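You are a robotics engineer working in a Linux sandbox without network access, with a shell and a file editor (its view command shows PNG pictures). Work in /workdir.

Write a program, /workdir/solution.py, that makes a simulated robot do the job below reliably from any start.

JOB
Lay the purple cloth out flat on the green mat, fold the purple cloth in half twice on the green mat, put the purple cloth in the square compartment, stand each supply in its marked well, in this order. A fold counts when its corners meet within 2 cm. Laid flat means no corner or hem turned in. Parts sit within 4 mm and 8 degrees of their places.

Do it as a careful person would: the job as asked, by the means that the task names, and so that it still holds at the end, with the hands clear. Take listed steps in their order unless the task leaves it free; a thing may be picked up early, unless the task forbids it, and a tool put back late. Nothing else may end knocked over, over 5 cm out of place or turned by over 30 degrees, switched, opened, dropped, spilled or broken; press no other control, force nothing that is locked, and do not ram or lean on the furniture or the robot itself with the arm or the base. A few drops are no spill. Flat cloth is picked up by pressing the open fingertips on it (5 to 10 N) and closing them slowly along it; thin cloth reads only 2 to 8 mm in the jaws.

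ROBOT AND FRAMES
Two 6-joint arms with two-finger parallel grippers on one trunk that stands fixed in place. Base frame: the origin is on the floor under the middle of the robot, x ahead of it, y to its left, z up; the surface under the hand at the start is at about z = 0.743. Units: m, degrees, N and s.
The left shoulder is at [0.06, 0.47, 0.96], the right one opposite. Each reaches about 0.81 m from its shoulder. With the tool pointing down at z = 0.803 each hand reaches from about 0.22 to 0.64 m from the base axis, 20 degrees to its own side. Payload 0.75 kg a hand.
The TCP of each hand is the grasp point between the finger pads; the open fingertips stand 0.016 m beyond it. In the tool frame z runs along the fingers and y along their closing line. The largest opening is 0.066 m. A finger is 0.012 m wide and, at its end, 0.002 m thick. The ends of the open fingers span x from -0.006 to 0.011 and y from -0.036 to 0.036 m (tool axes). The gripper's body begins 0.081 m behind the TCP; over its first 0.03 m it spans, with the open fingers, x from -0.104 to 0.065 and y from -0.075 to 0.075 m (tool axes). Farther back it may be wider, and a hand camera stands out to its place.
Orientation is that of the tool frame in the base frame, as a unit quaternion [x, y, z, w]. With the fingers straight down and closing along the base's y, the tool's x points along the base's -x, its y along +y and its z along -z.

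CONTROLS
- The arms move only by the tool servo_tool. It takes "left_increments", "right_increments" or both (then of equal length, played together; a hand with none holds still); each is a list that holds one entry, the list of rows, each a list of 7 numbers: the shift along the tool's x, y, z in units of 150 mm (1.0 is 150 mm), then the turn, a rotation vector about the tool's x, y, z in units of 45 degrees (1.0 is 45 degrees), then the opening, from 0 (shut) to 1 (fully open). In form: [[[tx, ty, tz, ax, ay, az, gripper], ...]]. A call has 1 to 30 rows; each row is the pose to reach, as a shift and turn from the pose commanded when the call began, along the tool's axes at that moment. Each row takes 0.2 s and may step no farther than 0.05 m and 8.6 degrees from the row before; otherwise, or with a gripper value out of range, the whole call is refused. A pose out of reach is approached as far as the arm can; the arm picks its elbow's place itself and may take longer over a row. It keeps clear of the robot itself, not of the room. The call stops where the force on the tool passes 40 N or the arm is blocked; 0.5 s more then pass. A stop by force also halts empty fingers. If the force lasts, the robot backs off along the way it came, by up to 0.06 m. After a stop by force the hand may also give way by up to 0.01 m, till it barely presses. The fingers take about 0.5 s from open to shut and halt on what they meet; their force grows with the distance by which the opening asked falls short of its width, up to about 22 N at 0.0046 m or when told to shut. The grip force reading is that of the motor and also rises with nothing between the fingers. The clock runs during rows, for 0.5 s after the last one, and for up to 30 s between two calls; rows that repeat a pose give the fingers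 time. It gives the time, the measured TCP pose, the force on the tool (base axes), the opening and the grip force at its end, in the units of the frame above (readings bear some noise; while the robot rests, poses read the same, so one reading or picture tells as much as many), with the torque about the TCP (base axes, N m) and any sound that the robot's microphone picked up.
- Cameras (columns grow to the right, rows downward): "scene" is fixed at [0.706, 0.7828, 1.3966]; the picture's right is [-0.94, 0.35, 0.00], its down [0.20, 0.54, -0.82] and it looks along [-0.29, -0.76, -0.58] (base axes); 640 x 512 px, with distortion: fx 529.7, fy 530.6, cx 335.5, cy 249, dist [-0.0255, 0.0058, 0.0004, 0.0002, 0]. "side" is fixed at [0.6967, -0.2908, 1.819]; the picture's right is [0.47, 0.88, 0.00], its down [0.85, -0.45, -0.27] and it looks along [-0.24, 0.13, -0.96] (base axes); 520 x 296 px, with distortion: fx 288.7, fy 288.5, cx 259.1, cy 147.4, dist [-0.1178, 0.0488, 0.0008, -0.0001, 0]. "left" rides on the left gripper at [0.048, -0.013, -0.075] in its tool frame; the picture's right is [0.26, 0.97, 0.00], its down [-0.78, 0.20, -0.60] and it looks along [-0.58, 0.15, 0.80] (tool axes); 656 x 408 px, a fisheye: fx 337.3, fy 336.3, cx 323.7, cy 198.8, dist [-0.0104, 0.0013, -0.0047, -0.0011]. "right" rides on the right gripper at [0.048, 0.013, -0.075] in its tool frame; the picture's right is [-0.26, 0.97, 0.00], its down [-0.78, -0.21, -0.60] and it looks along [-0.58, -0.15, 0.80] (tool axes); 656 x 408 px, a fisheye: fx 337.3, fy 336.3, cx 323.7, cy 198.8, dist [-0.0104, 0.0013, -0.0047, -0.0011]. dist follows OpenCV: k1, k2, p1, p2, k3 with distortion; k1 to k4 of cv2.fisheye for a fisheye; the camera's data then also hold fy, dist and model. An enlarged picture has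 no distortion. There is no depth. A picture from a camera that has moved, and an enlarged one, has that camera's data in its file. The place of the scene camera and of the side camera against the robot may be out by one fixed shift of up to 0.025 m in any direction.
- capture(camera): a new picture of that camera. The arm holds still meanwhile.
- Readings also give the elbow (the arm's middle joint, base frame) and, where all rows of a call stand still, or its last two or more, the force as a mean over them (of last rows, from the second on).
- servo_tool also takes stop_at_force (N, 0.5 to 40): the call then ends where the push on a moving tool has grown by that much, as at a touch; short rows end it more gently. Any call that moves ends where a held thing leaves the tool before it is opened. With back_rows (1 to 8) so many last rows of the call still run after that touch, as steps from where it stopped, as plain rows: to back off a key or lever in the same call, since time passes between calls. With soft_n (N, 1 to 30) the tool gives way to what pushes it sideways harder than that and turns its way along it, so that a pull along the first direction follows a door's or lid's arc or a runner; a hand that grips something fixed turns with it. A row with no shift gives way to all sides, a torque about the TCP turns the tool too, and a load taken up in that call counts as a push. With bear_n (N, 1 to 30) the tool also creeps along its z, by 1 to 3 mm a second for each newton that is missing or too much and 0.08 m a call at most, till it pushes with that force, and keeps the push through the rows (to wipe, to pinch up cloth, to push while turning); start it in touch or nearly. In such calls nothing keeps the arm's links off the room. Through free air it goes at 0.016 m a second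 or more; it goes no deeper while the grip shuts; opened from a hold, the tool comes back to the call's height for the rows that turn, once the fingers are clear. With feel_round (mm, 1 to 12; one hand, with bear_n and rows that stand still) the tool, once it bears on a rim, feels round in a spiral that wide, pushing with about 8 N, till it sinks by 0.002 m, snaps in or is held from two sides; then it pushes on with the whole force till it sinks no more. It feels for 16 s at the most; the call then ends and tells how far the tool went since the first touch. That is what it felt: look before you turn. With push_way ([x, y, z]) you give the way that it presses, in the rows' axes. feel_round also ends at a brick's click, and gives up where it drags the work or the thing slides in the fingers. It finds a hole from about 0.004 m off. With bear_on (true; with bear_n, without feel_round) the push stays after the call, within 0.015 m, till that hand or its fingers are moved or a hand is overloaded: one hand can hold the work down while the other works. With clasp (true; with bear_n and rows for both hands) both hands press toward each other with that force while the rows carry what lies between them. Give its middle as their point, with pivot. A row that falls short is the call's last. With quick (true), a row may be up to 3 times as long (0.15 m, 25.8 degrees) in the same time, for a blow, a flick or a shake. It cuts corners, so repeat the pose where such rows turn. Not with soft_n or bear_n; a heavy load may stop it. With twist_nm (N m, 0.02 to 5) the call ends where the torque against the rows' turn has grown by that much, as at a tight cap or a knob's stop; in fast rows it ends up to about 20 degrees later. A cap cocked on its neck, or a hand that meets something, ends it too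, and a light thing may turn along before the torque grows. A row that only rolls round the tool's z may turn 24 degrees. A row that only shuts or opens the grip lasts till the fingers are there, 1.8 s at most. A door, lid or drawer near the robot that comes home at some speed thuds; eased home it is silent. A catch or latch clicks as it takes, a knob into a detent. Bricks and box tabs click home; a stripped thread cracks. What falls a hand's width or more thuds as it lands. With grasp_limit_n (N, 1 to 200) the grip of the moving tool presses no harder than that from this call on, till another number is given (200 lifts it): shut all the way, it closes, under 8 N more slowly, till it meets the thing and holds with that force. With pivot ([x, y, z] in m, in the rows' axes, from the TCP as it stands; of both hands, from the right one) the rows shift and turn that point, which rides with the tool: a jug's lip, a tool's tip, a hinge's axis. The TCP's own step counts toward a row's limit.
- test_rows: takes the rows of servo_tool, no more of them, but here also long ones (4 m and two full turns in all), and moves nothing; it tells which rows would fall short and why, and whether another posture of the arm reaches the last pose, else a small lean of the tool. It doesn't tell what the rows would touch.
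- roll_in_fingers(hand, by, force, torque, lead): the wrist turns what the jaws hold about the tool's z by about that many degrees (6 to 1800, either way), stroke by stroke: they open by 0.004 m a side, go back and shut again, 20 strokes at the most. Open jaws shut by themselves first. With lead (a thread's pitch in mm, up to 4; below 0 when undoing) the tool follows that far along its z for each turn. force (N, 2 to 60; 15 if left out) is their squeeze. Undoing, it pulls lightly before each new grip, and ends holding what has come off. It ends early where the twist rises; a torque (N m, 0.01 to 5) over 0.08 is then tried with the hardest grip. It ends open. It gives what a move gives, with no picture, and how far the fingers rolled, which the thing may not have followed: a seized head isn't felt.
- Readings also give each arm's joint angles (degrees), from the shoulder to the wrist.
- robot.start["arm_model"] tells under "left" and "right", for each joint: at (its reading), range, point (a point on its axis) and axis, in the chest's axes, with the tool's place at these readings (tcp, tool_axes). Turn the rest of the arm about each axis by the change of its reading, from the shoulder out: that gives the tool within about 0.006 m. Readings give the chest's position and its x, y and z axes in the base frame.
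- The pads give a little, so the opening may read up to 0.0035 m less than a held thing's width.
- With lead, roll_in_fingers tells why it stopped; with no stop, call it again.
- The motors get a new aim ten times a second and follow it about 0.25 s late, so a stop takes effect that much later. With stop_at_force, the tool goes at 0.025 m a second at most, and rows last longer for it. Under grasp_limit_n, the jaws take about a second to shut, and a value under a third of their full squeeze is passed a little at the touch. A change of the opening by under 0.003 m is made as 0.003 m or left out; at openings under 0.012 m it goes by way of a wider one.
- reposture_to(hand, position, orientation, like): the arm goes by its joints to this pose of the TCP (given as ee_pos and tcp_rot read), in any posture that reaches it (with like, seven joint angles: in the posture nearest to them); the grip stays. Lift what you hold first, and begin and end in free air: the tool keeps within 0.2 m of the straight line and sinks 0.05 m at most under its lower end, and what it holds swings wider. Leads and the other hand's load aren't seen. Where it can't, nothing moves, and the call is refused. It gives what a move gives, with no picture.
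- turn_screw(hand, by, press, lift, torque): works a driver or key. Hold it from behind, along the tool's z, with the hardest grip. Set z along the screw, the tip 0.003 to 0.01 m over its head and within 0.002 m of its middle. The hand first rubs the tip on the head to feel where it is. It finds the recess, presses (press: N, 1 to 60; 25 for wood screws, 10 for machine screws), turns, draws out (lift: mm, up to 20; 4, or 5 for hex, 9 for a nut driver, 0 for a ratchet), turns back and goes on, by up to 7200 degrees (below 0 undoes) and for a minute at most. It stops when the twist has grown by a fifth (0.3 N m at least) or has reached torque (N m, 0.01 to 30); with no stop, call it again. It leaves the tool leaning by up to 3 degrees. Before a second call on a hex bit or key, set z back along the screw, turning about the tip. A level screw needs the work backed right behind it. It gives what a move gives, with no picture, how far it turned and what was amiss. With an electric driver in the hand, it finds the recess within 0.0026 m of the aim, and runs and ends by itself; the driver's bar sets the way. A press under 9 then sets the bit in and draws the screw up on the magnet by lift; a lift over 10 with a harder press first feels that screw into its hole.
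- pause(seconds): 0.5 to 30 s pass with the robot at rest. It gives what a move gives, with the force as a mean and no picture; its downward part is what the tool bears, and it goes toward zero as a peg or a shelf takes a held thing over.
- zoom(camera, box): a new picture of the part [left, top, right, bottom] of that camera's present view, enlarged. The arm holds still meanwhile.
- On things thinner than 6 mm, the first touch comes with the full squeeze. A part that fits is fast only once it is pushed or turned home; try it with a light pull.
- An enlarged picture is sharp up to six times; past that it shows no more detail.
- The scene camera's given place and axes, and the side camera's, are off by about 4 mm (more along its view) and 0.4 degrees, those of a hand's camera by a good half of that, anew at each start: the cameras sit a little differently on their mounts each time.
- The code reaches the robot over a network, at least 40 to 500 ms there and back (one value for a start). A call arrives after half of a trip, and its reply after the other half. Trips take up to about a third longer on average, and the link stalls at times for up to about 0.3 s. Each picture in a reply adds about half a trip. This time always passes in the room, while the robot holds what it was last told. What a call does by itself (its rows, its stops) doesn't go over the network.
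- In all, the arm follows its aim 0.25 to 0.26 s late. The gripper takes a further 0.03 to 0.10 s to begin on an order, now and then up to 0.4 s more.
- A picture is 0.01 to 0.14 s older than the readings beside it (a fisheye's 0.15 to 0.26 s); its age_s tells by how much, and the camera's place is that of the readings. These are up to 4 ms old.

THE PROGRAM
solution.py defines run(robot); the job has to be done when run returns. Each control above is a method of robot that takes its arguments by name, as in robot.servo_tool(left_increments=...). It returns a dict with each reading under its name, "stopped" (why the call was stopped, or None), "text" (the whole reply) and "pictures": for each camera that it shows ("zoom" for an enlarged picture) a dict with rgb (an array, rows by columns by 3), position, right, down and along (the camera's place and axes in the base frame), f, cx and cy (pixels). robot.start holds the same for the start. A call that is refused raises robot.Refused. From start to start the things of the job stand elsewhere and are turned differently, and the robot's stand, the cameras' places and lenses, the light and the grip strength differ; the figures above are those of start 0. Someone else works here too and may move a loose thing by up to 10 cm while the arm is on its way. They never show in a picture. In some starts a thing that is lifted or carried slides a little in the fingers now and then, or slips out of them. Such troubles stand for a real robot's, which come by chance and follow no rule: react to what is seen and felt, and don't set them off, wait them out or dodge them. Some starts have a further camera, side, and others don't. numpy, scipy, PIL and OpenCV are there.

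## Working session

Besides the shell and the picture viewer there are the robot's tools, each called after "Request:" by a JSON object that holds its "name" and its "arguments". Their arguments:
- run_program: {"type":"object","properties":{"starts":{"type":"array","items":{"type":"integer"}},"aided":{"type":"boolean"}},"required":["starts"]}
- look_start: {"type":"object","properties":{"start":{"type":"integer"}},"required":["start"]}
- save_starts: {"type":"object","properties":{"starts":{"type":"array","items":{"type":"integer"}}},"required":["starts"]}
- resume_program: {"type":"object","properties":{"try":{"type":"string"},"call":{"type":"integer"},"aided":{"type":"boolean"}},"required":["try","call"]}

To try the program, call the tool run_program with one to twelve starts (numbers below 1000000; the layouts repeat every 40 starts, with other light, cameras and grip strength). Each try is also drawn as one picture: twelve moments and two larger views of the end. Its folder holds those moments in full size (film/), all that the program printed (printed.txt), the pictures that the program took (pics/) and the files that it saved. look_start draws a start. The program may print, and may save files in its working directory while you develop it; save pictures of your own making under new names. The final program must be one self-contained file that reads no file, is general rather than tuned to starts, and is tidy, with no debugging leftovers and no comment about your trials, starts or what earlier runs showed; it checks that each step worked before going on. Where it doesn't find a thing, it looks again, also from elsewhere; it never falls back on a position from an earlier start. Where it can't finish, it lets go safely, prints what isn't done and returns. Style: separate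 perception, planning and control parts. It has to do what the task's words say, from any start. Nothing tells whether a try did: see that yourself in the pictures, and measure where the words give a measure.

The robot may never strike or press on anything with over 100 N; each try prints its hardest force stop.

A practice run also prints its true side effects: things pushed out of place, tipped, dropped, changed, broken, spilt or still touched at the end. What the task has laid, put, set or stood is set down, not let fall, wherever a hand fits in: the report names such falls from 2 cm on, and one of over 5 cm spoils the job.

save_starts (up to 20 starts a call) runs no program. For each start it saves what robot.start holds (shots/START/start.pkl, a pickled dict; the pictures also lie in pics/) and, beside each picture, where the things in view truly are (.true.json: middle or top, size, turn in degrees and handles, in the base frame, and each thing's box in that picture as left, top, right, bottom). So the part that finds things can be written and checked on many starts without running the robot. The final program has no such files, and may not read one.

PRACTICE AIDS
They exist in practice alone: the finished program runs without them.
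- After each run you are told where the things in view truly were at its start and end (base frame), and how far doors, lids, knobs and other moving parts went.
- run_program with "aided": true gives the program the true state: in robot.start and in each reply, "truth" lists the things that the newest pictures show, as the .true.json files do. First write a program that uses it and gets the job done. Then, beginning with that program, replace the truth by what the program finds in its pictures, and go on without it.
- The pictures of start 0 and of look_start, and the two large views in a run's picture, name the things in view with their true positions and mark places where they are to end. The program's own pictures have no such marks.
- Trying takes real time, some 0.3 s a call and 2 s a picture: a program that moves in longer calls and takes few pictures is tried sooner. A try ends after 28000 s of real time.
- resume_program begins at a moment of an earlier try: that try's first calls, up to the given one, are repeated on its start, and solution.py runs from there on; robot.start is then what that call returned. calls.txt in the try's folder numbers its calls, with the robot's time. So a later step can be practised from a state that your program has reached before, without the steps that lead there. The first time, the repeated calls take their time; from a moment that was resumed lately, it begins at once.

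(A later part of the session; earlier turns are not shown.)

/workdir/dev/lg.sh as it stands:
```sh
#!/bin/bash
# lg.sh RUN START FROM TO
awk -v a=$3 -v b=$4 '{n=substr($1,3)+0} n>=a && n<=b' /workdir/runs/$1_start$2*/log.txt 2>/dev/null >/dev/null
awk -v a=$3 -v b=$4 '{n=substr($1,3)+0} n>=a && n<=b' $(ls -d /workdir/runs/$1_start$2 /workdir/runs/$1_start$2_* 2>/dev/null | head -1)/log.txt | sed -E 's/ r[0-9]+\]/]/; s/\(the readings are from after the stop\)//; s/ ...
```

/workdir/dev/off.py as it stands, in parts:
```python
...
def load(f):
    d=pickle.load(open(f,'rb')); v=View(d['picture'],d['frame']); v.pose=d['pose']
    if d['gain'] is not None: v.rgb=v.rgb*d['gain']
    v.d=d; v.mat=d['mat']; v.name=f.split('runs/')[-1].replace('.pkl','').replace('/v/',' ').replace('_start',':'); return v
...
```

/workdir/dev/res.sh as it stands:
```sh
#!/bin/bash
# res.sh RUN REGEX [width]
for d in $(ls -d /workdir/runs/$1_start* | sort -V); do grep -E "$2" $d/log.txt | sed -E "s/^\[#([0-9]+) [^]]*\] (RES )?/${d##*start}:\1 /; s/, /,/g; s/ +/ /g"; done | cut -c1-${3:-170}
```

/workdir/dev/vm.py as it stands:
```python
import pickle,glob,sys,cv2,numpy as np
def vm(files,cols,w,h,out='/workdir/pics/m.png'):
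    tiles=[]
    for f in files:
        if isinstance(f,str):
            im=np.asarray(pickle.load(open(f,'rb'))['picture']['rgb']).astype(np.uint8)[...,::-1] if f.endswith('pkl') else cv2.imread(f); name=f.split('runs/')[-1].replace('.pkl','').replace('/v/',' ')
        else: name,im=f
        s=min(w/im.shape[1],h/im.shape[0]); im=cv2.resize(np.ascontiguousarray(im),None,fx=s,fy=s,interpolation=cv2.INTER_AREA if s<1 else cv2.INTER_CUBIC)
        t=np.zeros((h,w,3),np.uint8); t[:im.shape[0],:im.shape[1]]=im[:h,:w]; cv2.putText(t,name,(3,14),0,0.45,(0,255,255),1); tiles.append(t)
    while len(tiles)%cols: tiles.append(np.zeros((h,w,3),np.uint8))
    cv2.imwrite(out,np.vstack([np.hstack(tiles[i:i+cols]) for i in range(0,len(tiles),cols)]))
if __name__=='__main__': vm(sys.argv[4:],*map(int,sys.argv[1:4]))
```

View /workdir/pics/m.png

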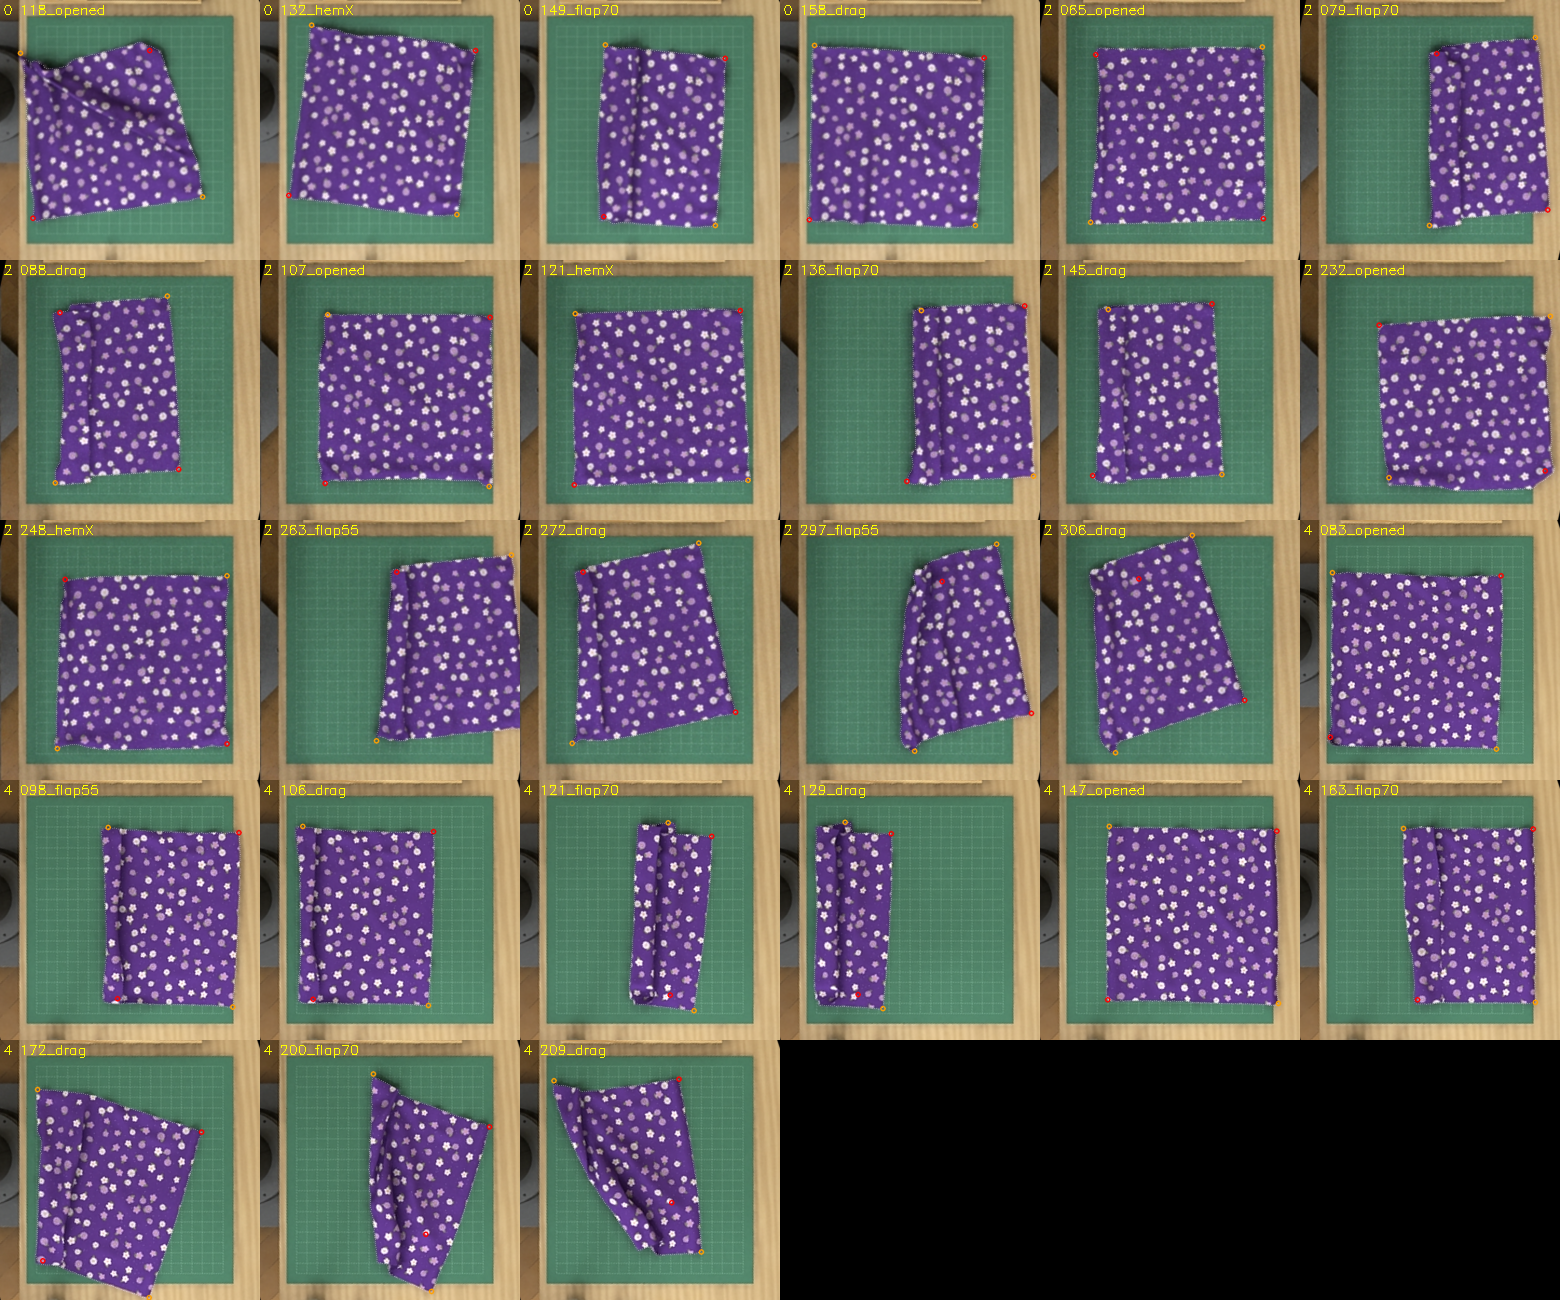

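```bash
cd /workdir/dev; cat seq2.py; python3 vm.py 4 480 340 ../runs/014_start8/d_*_C_*.png ../runs/014_start8/d_*F2_c*.png ../runs/014_start10/d_*_C_*.png ../runs/014_start10/d_*F2_c*.png ../runs/014_start9/d_*_C_*.png ../runs/014_start9/d_*F2_c*.png
```

```text
import sys,glob,cv2,re; sys.path.insert(0,'/workdir/dev')
from vm import vm
run,cols,size=sys.argv[1],int(sys.argv[2]),int(sys.argv[3]); pat=sys.argv[4]; out=[]
ds=sorted(glob.glob(f'/workdir/runs/{run}_start*'),key=lambda d:int(re.findall(r'start(\d+)',d)[0]))
for d in ds:
    n=re.findall(r'start(\d+)',d)[0]
    if sys.argv[5:] and n not in sys.argv[5:]: continue
    out+=[(n+' '+f.split('/d_')[-1][:-4],cv2.imread(f)) for f in sorted(glob.glob(d+'/d_*.png')) if re.search(pat,f.split('/')[-1])]
vm(out,cols,size,int(size*min(1,max(i.shape[0]/i.shape[1] for _,i in out))))
```

View /workdir/pics/m.png

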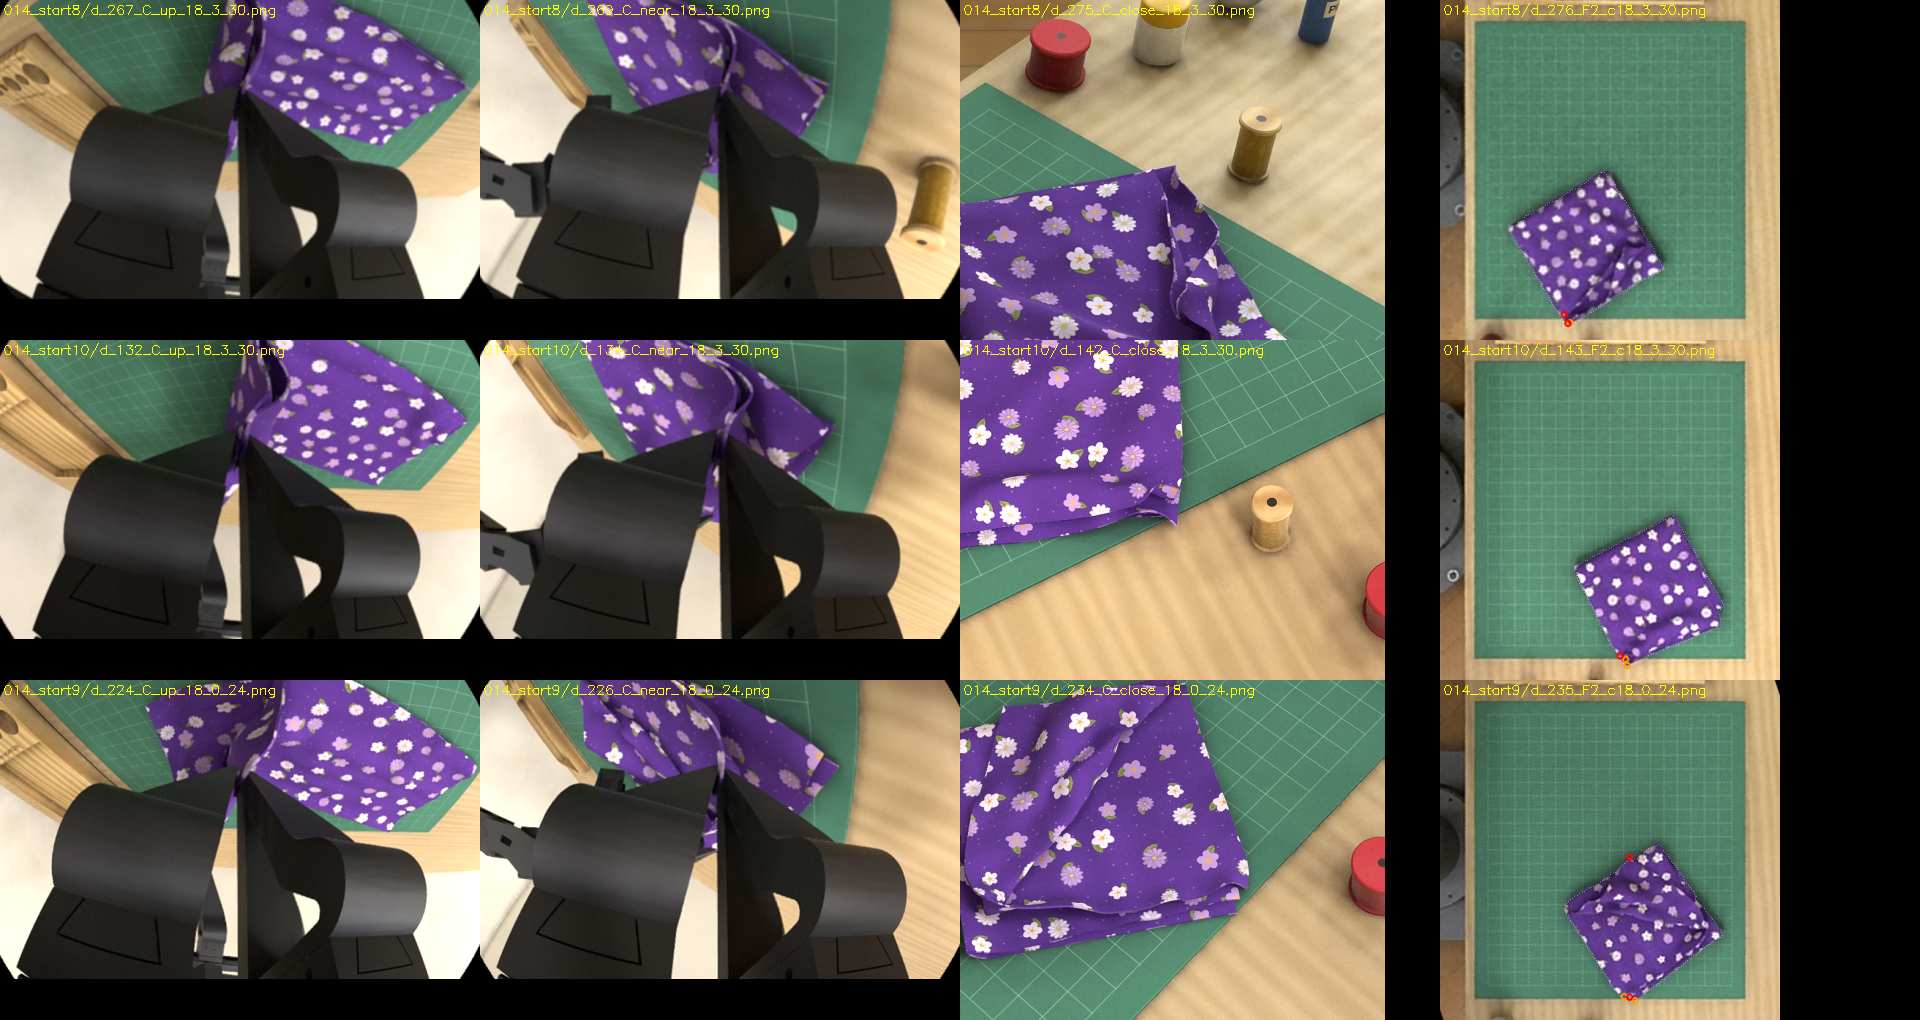

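```bash
cd /workdir/dev; grep -n "def fold2" -A22 e6.py | cut -c1-260; ./res.sh 012 'RES (fold|hang|pinchfail)' 150 | head -50
```

```text
(no output)
```

```bash
cd /workdir/dev; ls ../runs/012_start0 | head -40; grep -n "def to_box\|def box" -A16 e5.py | cut -c1-260
```

```text
ls: cannot access '../runs/012_start0': No such file or directory
```

```bash
cd /workdir/dev; ls ../runs | cut -c1-3 | uniq -c; grep -n "^def " e5.py e6.py e7.py; du -sh ../runs; df -h /workdir | tail -1
```

```text
      1 002
      4 003
      8 005
      8 006
      1 007
     12 008
     12 010
      1 011
      1 012
     12 013
     12 014
e5.py:1:def corner_frame(cs, h, near=True):
e5.py:7:def corner_hold(rig, cs, kind, near=True):
e5.py:13:def picture(rig, mat, name, centre=None):
e5.py:16:def slide(rig, hold, shift, force=4.0):
e5.py:21:def spread_of(cs): return mm(length(cs[:, None, :2] - cs[:, :2]).max())
e5.py:22:def hang_fold(rig, hold, end, way, opening, run=0.23, name=""):
e5.py:31:def experiment(robot):
e6.py:1:def experiment(robot):
e7.py:1:def leaning(point, yaw, lean):
e7.py:3:def near_edge(q):
e7.py:5:def hem_hold(rig, shape, ends, insets, bite, opening, tilts=(0, 0)):
e7.py:11:def let_go(rig, hold, way, opening=0.014, ahead=0.035, rise=0.008):
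e7.py:14:def rel(name, ks=None):
e7.py:16:def sides(q): return mm(length(q - np.roll(q, -1, 0)))
e7.py:17:def final_spread(rig, hold, mat, tilt, width):
e7.py:29:def open_up2(rig, mat, inset):
e7.py:56:def fetch2(rig, mat, bite, inset):
e7.py:65:def chew(rig, hold):
e7.py:71:def pat(rig, hold, force=4.0):
e7.py:73:def flatten(rig, mat, shape, n, cycle):
e7.py:90:def fold1(rig, mat, shape, n, cycle):
e7.py:105:def strip_corners(shape):
e7.py:108:def fold2_carry(rig, mat, shape, inset, tilt, bite):
e7.py:135:def fold2_hang(rig, mat, shape, opening):
e7.py:151:def experiment(robot):
4.1G	../runs
/dev/vda        252G  6.5G   75G   8% /
```

```bash
cd /workdir/dev; sed -n 135,150p e7.py | cut -c1-260; sed -n 31,80p e5.py | cut -c1-260; ./res.sh 013 'RES (hang|fold2|   hang)' 150 | head -30; python3 seq2.py 013 6 300 'F2_h|H_' | tail -1
```

```text
def fold2_hang(rig, mat, shape, opening):
    q = strip_corners(shape); d = at_height(unit(q[3] + q[2] - q[0] - q[1]), 0); a, b = at_height((q[0] + q[3]) / 2, MAT_Z), at_height((q[1] + q[2]) / 2, MAT_Z); e = unit(b - a)
    hold = {"left": closing_along(rig.arms["left"], a + 0.018 * e, d, 38), "right": closing_along(rig.arms["right"], b - 0.018 * e, d)}
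    if any(t is None for t in hold.values()) or room_between(rig.arms, hold) < 0.01: say("RES no room"); return None
    cs = true_corners(); order = (cs @ d).argsort(); B = np.array([e, d, UP])
    def state(tag):
        cs = true_corners(); say("RES   ", tag, mm((cs[order] - at_height(cs.mean(0), MAT_Z)) @ B.T), "spread", spread_of(cs))
    draw(shape, hold, "F2plan"); say("RES hang", opening)
    if not pinch(rig, hold, opening): say("RES pinchfail F2", [rig.gap(h) for h in HANDS]); put_back(rig, hold); return None
    chew(rig, hold); say("RES    pinched", [rig.gap(h) for h in HANDS]); drop = CLOTH_SIDE / 2 - opening / 2
    end = moved(hold, UP * 0.011 - d * 0.09); end = {"left": leaning(end["left"][:3, 3], bearing(e), e * 34), "right": leaning(end["right"][:3, 3], bearing(e), d * 25)}
    legs = draping(end, -d, drop, 0.19)
    travel(rig, [moved(hold, UP * 0.05), moved(hold, UP * (drop + 0.025)), legs[0]], pace=0.022); rig.pause(1.5); state("hang")
    travel(rig, legs[1:], pace=0.02); state("laid")
    let_go(rig, end, -d, opening=0.016, ahead=0.03, rise=0.018); state("free"); park(rig); closeup(rig, true_corners().mean(0), "H_close", 0.06)
    return picture(rig, mat, "F2_h")
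def experiment(robot):
    rig = Rig(robot); park(rig); mat = SPY.mat = locate_mat(rig); calibrate_arms(rig, mat); park(rig)
    fetch_heap(rig, mat, 0.008) or fetch_heap(rig, mat, 0.011)
    shape = open_up(rig, mat)
    if shape is None: return
    n = start_number(); S = CLOTH_SIDE; names = list(KINDS)
    for cycle in range(4):
        if time.time() - _T0 > 1300 and cycle: break
        cs = shape.quadrangle(); spots = [shape.outline[length(shape.outline - corner_frame(cs, h)[1][:2]).argmin()] for h in HANDS]
        hold = double_hold(rig.arms, shape, spots, 0.009)
        if not pinch(rig, hold): put_back(rig, hold); shape = picture(rig, mat, "miss"); continue
        end = hang_out(rig, hold, 1.0, mat, 0.22, 0.34); wipe_off(rig, end, {h: unit([1, 0.4 * SIDE[h], 0.0]) for h in HANDS}); park(rig)
        shape = picture(rig, mat, "R")
        kind = names[(3 * n + cycle + n // 3) % 9]; release = "wipe" if kind.endswith("s") else "iron"
        hold, out = corner_hold(rig, true_corners(), kind); ks = {h: corner_frame(true_corners(), h)[0] for h in HANDS}
        if hold is None or room_between(rig.arms, hold) < 0.03: continue
        ok = pinch(rig, hold); got = [(rig.gap(h), mm(true_corners()[ks[h]] - rig.place(h))) for h in HANDS]
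        if not ok:
            say("RES pinchfail", kind, got); put_back(rig, hold); shape = picture(rig, mat, "miss"); continue
        end = hang_out(rig, hold, -1.0, mat, 0.2, 0.34)
        for h in HANDS: keep(rig.look(h), "H_" + kind)
        if release == "iron": unpinch(rig, moved(end, -UP * 0.008), out)
        else: wipe_off(rig, end, out, 0.016)
        park(rig); shape = picture(rig, mat, "S_" + kind); cs = true_corners()
        short = lambda cs: [mm(S * 2 ** 0.5 - length(cs[ks[h]] - cs[ks[h] - 2])) for h in HANDS]
        say("RES", kind, got, "short", short(cs), SPY.truth["purple cloth"]["lies_open"])
        if SPY.truth["purple cloth"]["lies_open"] < 0.75:
            shape = open_up(rig, mat)
            if shape is None: return
            continue
        q = shape.quadrangle(); hold = {}
        for h in HANDS:
            k, c, ex, ey = corner_frame(q, h, False); hold[h] = shifted(rig.arms[h].reaching(c + 0.02 * (ex + ey) + [0.05, 0, 0]), [-0.05, 0, 0])
        slide(rig, hold, {h: np.array([0.045, 0.004 * SIDE[h], 0]) for h in HANDS}); shape = picture(rig, mat, "D_" + kind)
        say("RES drag", mm((true_corners() - cs)[:, 0]), "short", short(true_corners()), SPY.truth["purple cloth"]["lies_open"])
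        checkpoint(rig, "flat%d" % cycle)
        if cycle >= 1 and SPY.truth["purple cloth"]["lies_open"] >= 0.97: break
    q = shape.quadrangle(); hold = {}
    for h in HANDS:
        k, c, ex, ey = corner_frame(q, h); hold[h] = closing_along(rig.arms[h], (c + corner_frame(q, h, False)[1]) / 2 + 0.015 * ey, ex)
    tilt = (0, 25)[n % 2]; w = length(line_of(hold)) + 0.003
    end = {h: pose([0.365, -0.07 + SIDE[h] * w / 2, MAT_Z + 0.010], tool_axes(-90 * SIDE[h], tilt, 0)) for h in HANDS}
    if not (hang_fold(rig, hold, end, heading(180), 0.046, name="F1") or hang_fold(rig, hold, end, heading(180), 0.056, name="F1")): return
    shape = picture(rig, mat, "F1_t%d" % tilt); checkpoint(rig, "fold1"); cs = true_corners(); cs = cs[cs[:, 1].argsort()]; say("RES fold1", mm(cs[0] - cs[1]), mm(cs[2] - cs[3]))
    q = shape.quadrangle(); a, b = (sum(corner_frame(q, h, near)[1] for h in HANDS) / 2 for near in (True, False)); d = unit(b - a); w = np.cross(UP, d)
    if n % 3:
        hold = {"left": closing_along(rig.arms["left"], a + 0.016 * d, w, 38), "right": closing_along(rig.arms["right"], b - 0.02 * d, w)}
        if any(t is None for t in hold.values()) or room_between(rig.arms, hold) < 0.015: say("no room"); n = 0
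    if n % 3 == 0: hold = {"right": closing_along(rig.arms["right"], (a + b) / 2, w)}
    end = moved(hold, UP * 0.012 - w * 0.01)
2:231 hang 0.048
2:238 hang [[130,-13,-2],[-91,-18,24],[58,18,1],[-97,13,19]] spread 229
3:93 hang 0.048
3:104 hang [[21,-22,1],[-55,-19,25],[66,32,4],[-32,9,18]] spread 131
6:295 hang 0.048
6:301 hang [[40,-36,1],[-34,-9,16],[-52,31,30],[46,13,1]] spread 110
7:83 hang 0.048
7:90 hang [[-56,1,13],[-9,-32,1],[108,17,1],[-43,14,19]] spread 165
10:201 hang 0.048
10:206 hang [[-1,4,13],[-7,-15,19],[-13,11,43],[22,0,16]] spread 36
11:95 hang 0.048
11:102 hang [[18,-28,1],[-37,-5,14],[49,26,1],[-30,7,15]] spread 92
```

View /workdir/pics/m.png

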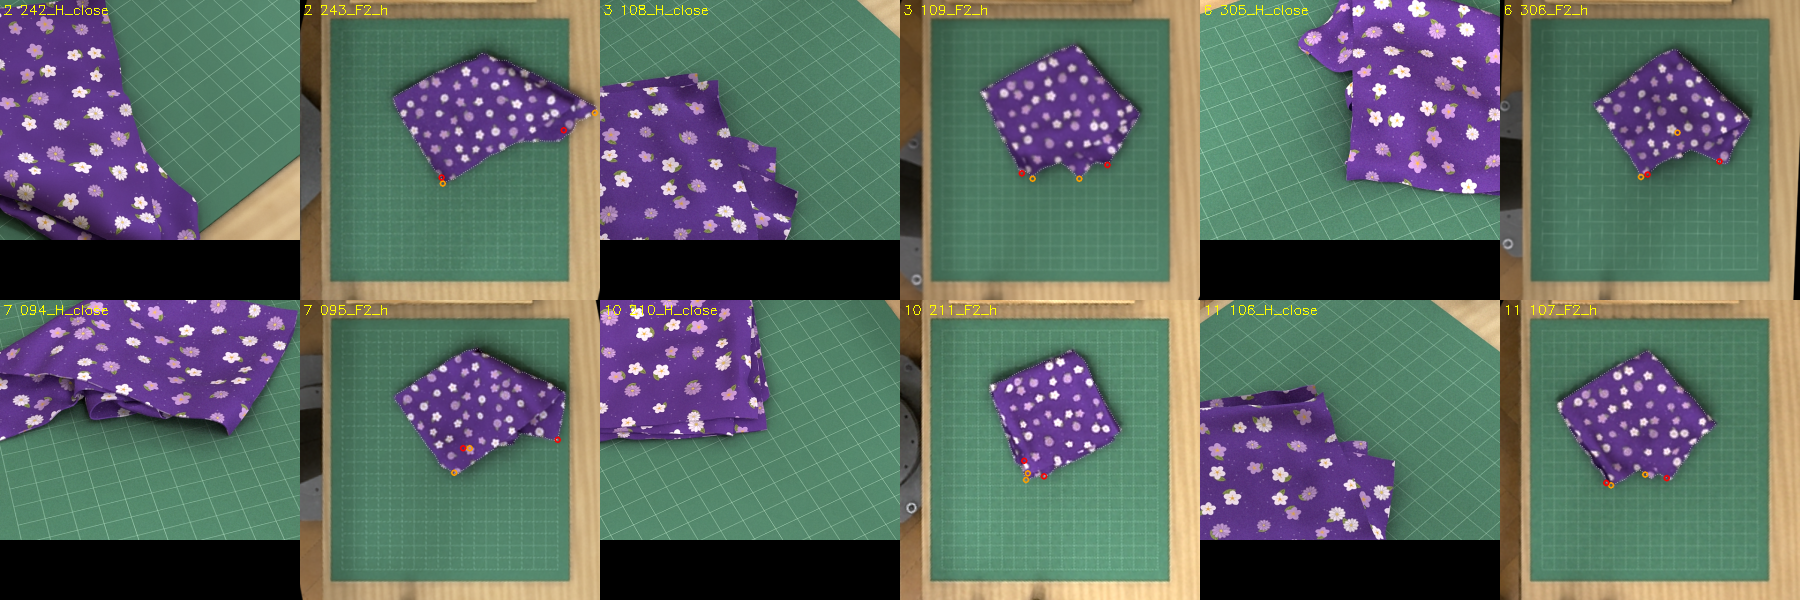

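```bash
cd /workdir/dev; ./res.sh 010 'RES (x|y|d[oi]|ds)' 150 | sort -k2,2 | head -50; sed -n 81,100p e5.py | cut -c1-260; cat off.py
```

```text
17:141 diag [(0.0018,[-2,14,-7]),(0.0021,[-8,-7,-15])] short [18,-3] 0.95
1:73 diag [(0.002,[-19,5,-10]),(0.0041,[-9,-12,-13])] short [142,27] 0.89
11:189 dout [(0.0021,[2,1,2]),(0.0018,[3,-3,9])] short [25,-3] 0.96
17:104 dout [(0.0018,[9,5,26]),(0.0018,[5,-5,13])] short [-3,-4] 0.98
3:138 dout [(0.0021,[1,1,1]),(0.0023,[1,-1,3])] short [59,-7] 0.97
2:145 ds [(0.0016,[-9,-6,0]),(0.0016,[-1,0,0])] short [11,-11] 0.98
5:78 ds [(0.0022,[-1,1,8]),(0.0026,[2,-2,-2])] short [-9,174] 0.88
0:139 x [(0.0028,[-6,16,-10]),(0.0028,[-9,-13,-11])] short [-9,58] 0.92
11:155 x [(0.0025,[0,16,-1]),(0.003,[-4,-9,-13])] short [17,6] 0.9
3:102 x [(0.0023,[-10,13,-11]),(0.0021,[-9,-12,-10])] short [-7,70] 0.88
8:150 x [(0.0021,[-4,6,-1]),(0.0036,[-12,-9,-4])] short [327,125] 0.43
0:105 xout [(0.0022,[-1,10,0]),(0.0024,[1,-13,0])] short [24,-12] 0.97
11:119 xout [(0.0016,[-1,11,9]),(0.0024,[2,-5,16])] short [-4,1] 0.98
16:113 xout [(0.002,[0,13,-1]),(0.0022,[-1,-12,0])] short [-9,11] 0.99
5:131 xout [(0.0022,[-1,12,10]),(0.0016,[1,-5,19])] short [-1,15] 0.94
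8:108 xout [(0.0018,[2,10,17]),(0.0018,[1,-1,20])] short [-6,17] 0.96
15:124 xs [(0.0015,[1,6,2]),(0.0019,[4,-4,33])] short [-13,7] 0.98
2:113 xs [(0.001,[-7,10,-6]),(0.0018,[1,-5,17])] short [0,3] 0.97
12:116 y [(0.002,[-17,-1,-1]),(0.002,[-11,-9,-12])] short [-9,17] 0.99
12:77 yout [(0.003,[-16,0,6]),(0.002,[-13,0,-1])] short [19,-1] 0.97
1:108 yout [(0.0022,[-4,0,20]),(0.0022,[-12,4,0])] short [41,14] 0.96
    if not (hang_fold(rig, hold, end, -w, 0.056, 0.21, "F2") or hang_fold(rig, hold, end, -w, 0.064, 0.21, "F2")): return
    shape = picture(rig, mat, "F2_%d" % len(hold)); checkpoint(rig, "fold2"); say("RES fold2", len(hold), spread_of(true_corners())); closeup(rig, at_height(shape.centre, MAT_Z), "F2c", 0.09)
    q = shape.quadrangle(); a, b = (corner_frame(q, "right", near)[1] for near in (True, False)); w = np.cross(UP, unit(b - a))
    hold = {"right": closing_along(rig.arms["right"], (a + b) / 2 + w * 0.012, w)}
    if not pinch(rig, hold, 0.05): say("RES pinchfail carry"); put_back(rig, hold); return
    box = np.array([mat[0] + 0.027, -0.395 + mat[1] + 0.04, MAT_Z]); p = hold["right"][:3, 3]; z = (0.05, 0.08)[start_number() // 2 % 2]
    legs = [{"right": pose(at_height(xy, MAT_Z + hz), tool_axes())} for xy, hz in ((p + [0, -0.02, 0], z), ([box[0], -0.24], z), (box + [0, -0.04, 0], z), (box + [0, -0.07, 0], 0.016))]
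    travel(rig, legs[:2], pace=0.025); closeup(rig, rig.place("right"), "carry", 0.12); travel(rig, legs[2:], pace=0.025); rig.grip(["right"], 0.035); park(rig, ["right"])
    picture(rig, mat, "box", box); say("RES box", z, spread_of(true_corners()))
"""Offline helpers."""
import pickle,glob,sys,cv2,numpy as np
from lib import *
from vm import vm
np.set_printoptions(suppress=True,precision=4,linewidth=200)
def load(f):
    d=pickle.load(open(f,'rb')); v=View(d['picture'],d['frame']); v.pose=d['pose']
    if d['gain'] is not None: v.rgb=v.rgb*d['gain']
    v.d=d; v.mat=d['mat']; v.name=f.split('runs/')[-1].replace('.pkl','').replace('/v/',' ').replace('_start',':'); return v
def tru(v,p): return np.array(p)-np.array(v.d['truth']['green mat']['top'])+v.mat
def corners(v): return tru(v,v.d['truth']['purple cloth']['own_corners'])
def bgr(im): return np.ascontiguousarray(np.clip(im,0,255).astype(np.uint8)[...,::-1])
def above(v,g,z=MAT_Z): return bgr(v.from_above(v.rgb,at_height(g.xy,z)))
def files(p): return sorted(glob.glob('/workdir/runs/'+p))
```

```bash
cd /workdir/dev; cat > t4.py <<'E'
from off import *
import glob,re
out=[]
for s,n in ((2,64),(2,106),(4,82),(4,146),(6,155),(6,222),(8,99),(8,205)):
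    f=[f for f in sorted(glob.glob(f'/workdir/runs/014_start{s}/v/*scene.pkl')) if abs(int(f.split('/')[-1][:3])-n)<=1][-1]
    d=pickle.load(open(f,'rb')); im=np.asarray(d['picture']['rgb'])[...,::-1]; print(im.shape)
    out.append((f'{s}:{n}',np.clip(im*1.3,0,255).astype(np.uint8)))
vm(out,3,660,480)
E
python3 t4.py
```

```text
(512, 640, 3)
(512, 640, 3)
(512, 640, 3)
(512, 640, 3)
(512, 640, 3)
(512, 640, 3)
(512, 640, 3)
(512, 640, 3)
```

View /workdir/pics/m.png

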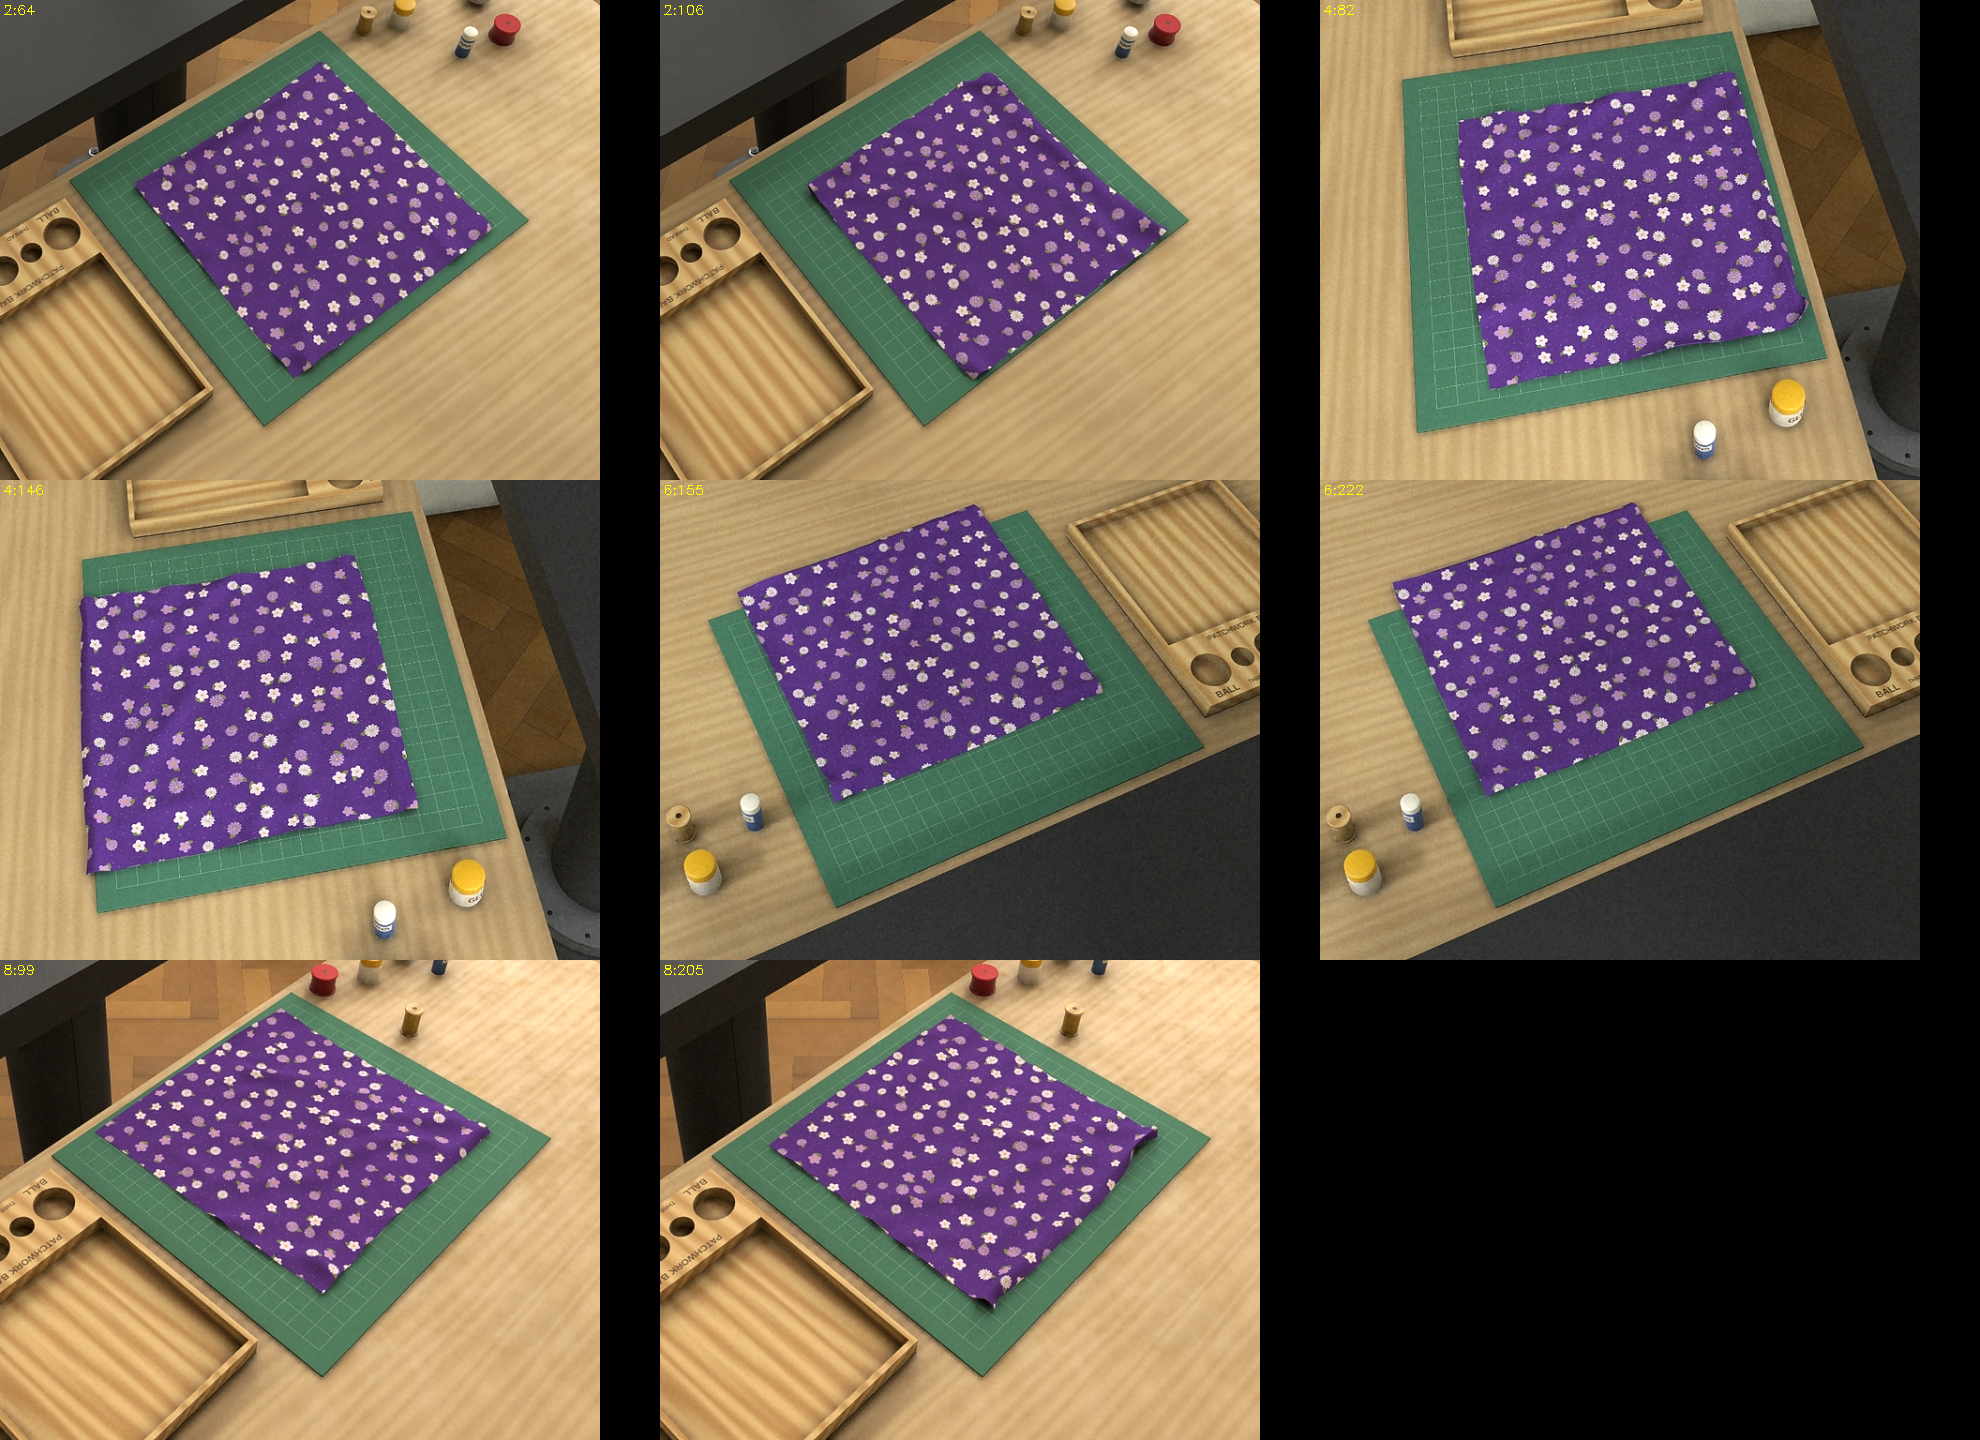

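```bash
cd /workdir/dev; cat > t5.py <<'E'
import glob,re,ast,numpy as np
for tag in ('touch','  force'):
    E={'l':[],'r':[]}
    for f in glob.glob('/workdir/runs/014_start*/log.txt'):
        for l in open(f):
            m=re.search(r'\] '+tag+r' (\{.*?\})',l)
            if m:
                for h,v in ast.literal_eval(m.group(1)).items(): E[h].append(v)
    for h in E: a=np.array(E[h]); print(tag,h,len(a),np.median(a,0),np.percentile(a,[10,90],axis=0).round(1).tolist())
E
python3 t5.py; ./lg.sh 014 10 110 140 220; cat dry.py
```

```text
touch l 199 [ 0.8 -0.9  2.4] [[-0.1, -2.0, 1.1], [1.7, 0.0, 4.8]]
touch r 186 [0.6  0.6  1.65] [[-0.2, -0.3, 1.0], [1.4, 1.4, 3.6]]
  force l 199 [ 0.8 -0.9  2.2] [[-0.1, -2.0, 1.1], [1.9, 0.1, 4.2]]
  force r 186 [0.65 0.6  1.6 ] [[-0.2, -0.2, 1.0], [1.5, 1.3, 3.3]]
[#110 228s] hemX open 0.95  [[-93, -140, 6], [-85, 191, 1], [243, 185, -1], [215, -140, -2]]
[#110 228s] RES hemX cf [5, 4, 5, 2] ef [3, 2, 3, 3] z [1, 6, -2, -1] sides [334, 321, 339, 324] true [331, 308, 326, 328] 0.95
[#114 237s] touch {'l': [0.9, -1.3, 1.1], 'r': [0.6, 0.6, 0.8]} [array([ 4.4, -3.1, 13.3]), array([ 3.6,  1.3, 12.9])]
[#116 239s]   force {'l': [0.9, -1.3, 1.2], 'r': [0.5, 0.5, 0.9]} [array([ 5.4, -4.3, 13.2]), array([ 5.7,  3.8, 12.7])] level [0.7, -0.8]
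[#117 246s]   gathered [([507, 158, 744], array([ 3.4, -2.5, 10.5]), 0.0077), ([504, -149, 744], array([-3.5, -1.9,  8.3]), 0.0093)]
[#118 248s] pinched [(0.0025, -89, 0), (0.0025, 90, 0)]
[#120 254s]     F1 hang [-172, -65, 25] [[148, 295, 1], [158, 296, -6], [7, -1, 1]]
[#121 257s]     F1 laid [-127, -82, 9] [[149, 298, -2], [152, 302, -5], [2, 2, -6]]
[#121 257s] laid {'l': [1.1, -1.9, 1.7], 'r': [-0.7, 0.4, -0.6]}
[#122 259s]     F1 free [-126, -81, 10] [[149, 298, -3], [151, 301, -5], [2, 1, -6]]
[#124 264s] F1 open 0.51  [[-126, -81, 10], [24, 217, 7], [25, 220, 5], [-124, -80, 4]]
[#124 264s] RES fold1 [-1, -2, 6] [0, -3, 2] z [10, 4, 7, 5] sides [166, 340, 168, 339] cf [3, 2, 1, 6]
[#124 264s] CHECKPOINT fold1_0
[#124 264s] RES carry 18_3_30 [[-16, -29, 4], [-17, -31, 10]]
[#128 274s] touch {'l': [1.6, -2.3, 5.3], 'r': [1.3, 1.1, 1.3]} [array([ 0.2, -3.6,  9.4]), array([ 0. , -0.5, 10.5])]
[#128 274s]   force {'l': [1.6, -2.3, 5.3], 'r': [1.3, 1.1, 1.3]} [array([ 0.2, -3.6,  9.4]), array([ 0. , -0.5, 10.5])] level [2.7, 0.6]
[#129 276s]   gathered [([337, -91, 749], array([  2.6, -10.5,   9.5]), 0.0099), ([453, -147, 745], array([-5.1, -4.5,  9.5]), 0.009)]
[#130 278s] pinched [(0.0034, -28, 34), (0.0028, -27, 0)]
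[#130 278s] RES    pinched [0.0034, 0.0028] [[-14, -1, 1], [-7, -2, 17]] tip [-2, 1, 7]
[#131 281s] RES    lifted lying [[0, -2, 7], [0, 2, 4]] held [[0, -214, 97], [6, -214, 113]] moved [0, -27] spread 216
[#133 284s] RES    near lying [[0, -1, 6], [0, 1, 2]] held [[0, -33, 34], [8, -27, 48]] moved [0, 2] spread 34
[#135 287s] RES    laid lying [[0, -1, 6], [0, 1, 1]] held [[3, -17, 16], [10, -10, 30]] moved [-5, 0] spread 18
[#137 290s] RES    right lying [[0, -1, 5], [0, 1, 1]] held [[2, -17, 16], [9, -11, 29]] moved [-4, 0] spread 18
[#138 292s] RES    free lying [[-1, 0, 2], [1, 0, 1]] held [[-2, -11, 21], [0, 4, 17]] moved [-3, 28] spread 15
[#139 294s]  ["left hand out of reach, approached as far as the arm can: row 4 (row 4: the arm can't take that pose from this posture; short by 0.016 m and 4.0 degrees)"]
import sys,os,pickle,json,numpy as np
from scipy.spatial.transform import Rotation as Rot
n=int(sys.argv[1]); src=open('/workdir/solution.py').read()
class Dry:
    class Refused(Exception): pass
    def __init__(s):
        s.start=pickle.load(open(f'/workdir/shots/{n%20}/start.pkl','rb')); s.start['truth']=json.load(open(f'/workdir/shots/{n%20}/pics/000_scene.true.json'))['things']; s.s=dict(s.start,text='')
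    def servo_tool(s,**kw):
        s.s=dict(s.s)
        for h in('left','right'):
            if h+'_increments' in kw:
                r=np.array(kw[h+'_increments'][0]); assert len(r)<=30 and np.isfinite(r).all(); q=3 if kw.get('quick') else 1
                p=np.vstack([np.zeros(7),r]); assert np.linalg.norm(np.diff(p[:,:3],axis=0),axis=1).max()*.15<=.05*q
                R=Rot.from_rotvec(p[:,3:6]*45,degrees=True); assert np.degrees((R[:-1].inv()*R[1:]).magnitude()).max()<=8.6*q
                R0=Rot.from_quat(s.s[h+'_tcp_rot']); P=s.s[h+'_ee_pos']+R0.apply(p[:,:3]*.15); Z=(R0*R).apply([0,0,1])
                d=np.linalg.norm(P-.2*Z-[.06,.47 if h=='left' else -.47,.96],axis=1).max()
                if d>0.6: print('OVERREACH',h,round(d,3),'t',s.s['time'],P[-1].round(2))
                s.s[h+'_ee_pos']=list(P[-1]); s.s[h+'_tcp_rot']=list((R0*R[-1]).as_quat()); s.s[h+'_opening']=max(r[-1,6]*.066,.002); k=len(r)
        s.s['time']+=k*.2+.6; return s.s
    def reposture_to(s,hand,position,orientation,like): s.s=dict(s.s); s.s[hand+'_ee_pos']=position; s.s[hand+'_tcp_rot']=orientation; return s.s
    def pause(s,seconds): s.s=dict(s.s,time=s.s['time']+seconds); return s.s
    def capture(s,camera): return dict(text='',pictures={camera:dict(s.start['pictures'][camera])})
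    def zoom(s,camera,box): return dict(text='',pictures={'zoom':dict(s.start['pictures'][camera])})
FAKE='''
SHAPES=[[(-.1,-.1),(.05,-.05),(.1,.1),(-.03,.06)],[(-.12,.13),(-.1,0),(.14,-.17),(.02,.1)],[(.1,.18),(-.14,.02),(.1,-.2)],[(-.15,-.15),(.15,-.15),(.15,.1),(.1,.15),(-.15,.15)],[(-.163,-.163),(.163,-.163),(.163,.163),(-.163,.163)]]
def survey(rig,mat):
    v=rig.look("side"); p=np.array(SHAPES.pop(0) if len(SHAPES)>1 else SHAPES[0]); v.rgb=np.zeros_like(v.rgb)+MAT_COLOUR.astype(np.float32)
    cv2.fillPoly(v.rgb,[v.project(at_height(p+mat[:2],MAT_Z)).round().astype(np.int32)],(75,40,110)); SPY.robot.start['truth'][:]=[dict(t,own_corners=at_height(p[[0,1,-2,-1]]+SPY.truth['green mat']['top'][:2],MAT_Z),lies_open=1) if t['name']=='purple cloth' else t for t in SPY.robot.start['truth']]; rig.pause(); return Silhouette([v],mat)
def picture(rig,mat,name,centre=None):
    c=np.array([max(.46-mat[0],-.05),float(os.environ.get("YC",.03))]); d,e=heading(65)[:2]*.165,heading(-25)[:2]*.082
    if name.startswith('F1'): SHAPES[:]=[np.array([c-d-e,c-d-e,c-d+e,c+d+e,c+d-e,c+d-e])]
    if name.startswith('F2'): SHAPES[:]=[np.array([c-d*.6-e,c-d*.6+e,c+d*.4+e,c+d*.4-e]),[(-.163,-.163),(.163,-.163),(.163,.163),(-.163,.163)]]
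    return survey(rig,mat)
'''
os.system(f'rm -rf /tmp/dry_start{n}'); os.makedirs(f'/tmp/dry_start{n}'); os.chdir(f'/tmp/dry_start{n}')
g={'__name__':'sol'}; exec(compile(src,'/workdir/solution.py','exec'),g); g['calibrate_arms']=lambda *a:None; exec(FAKE,g); g['run'](Dry()); os.system('tail -n %s log.txt | cut -c1-200'%(sys.argv[2] if len(sys.argv)>2 else 6))
```

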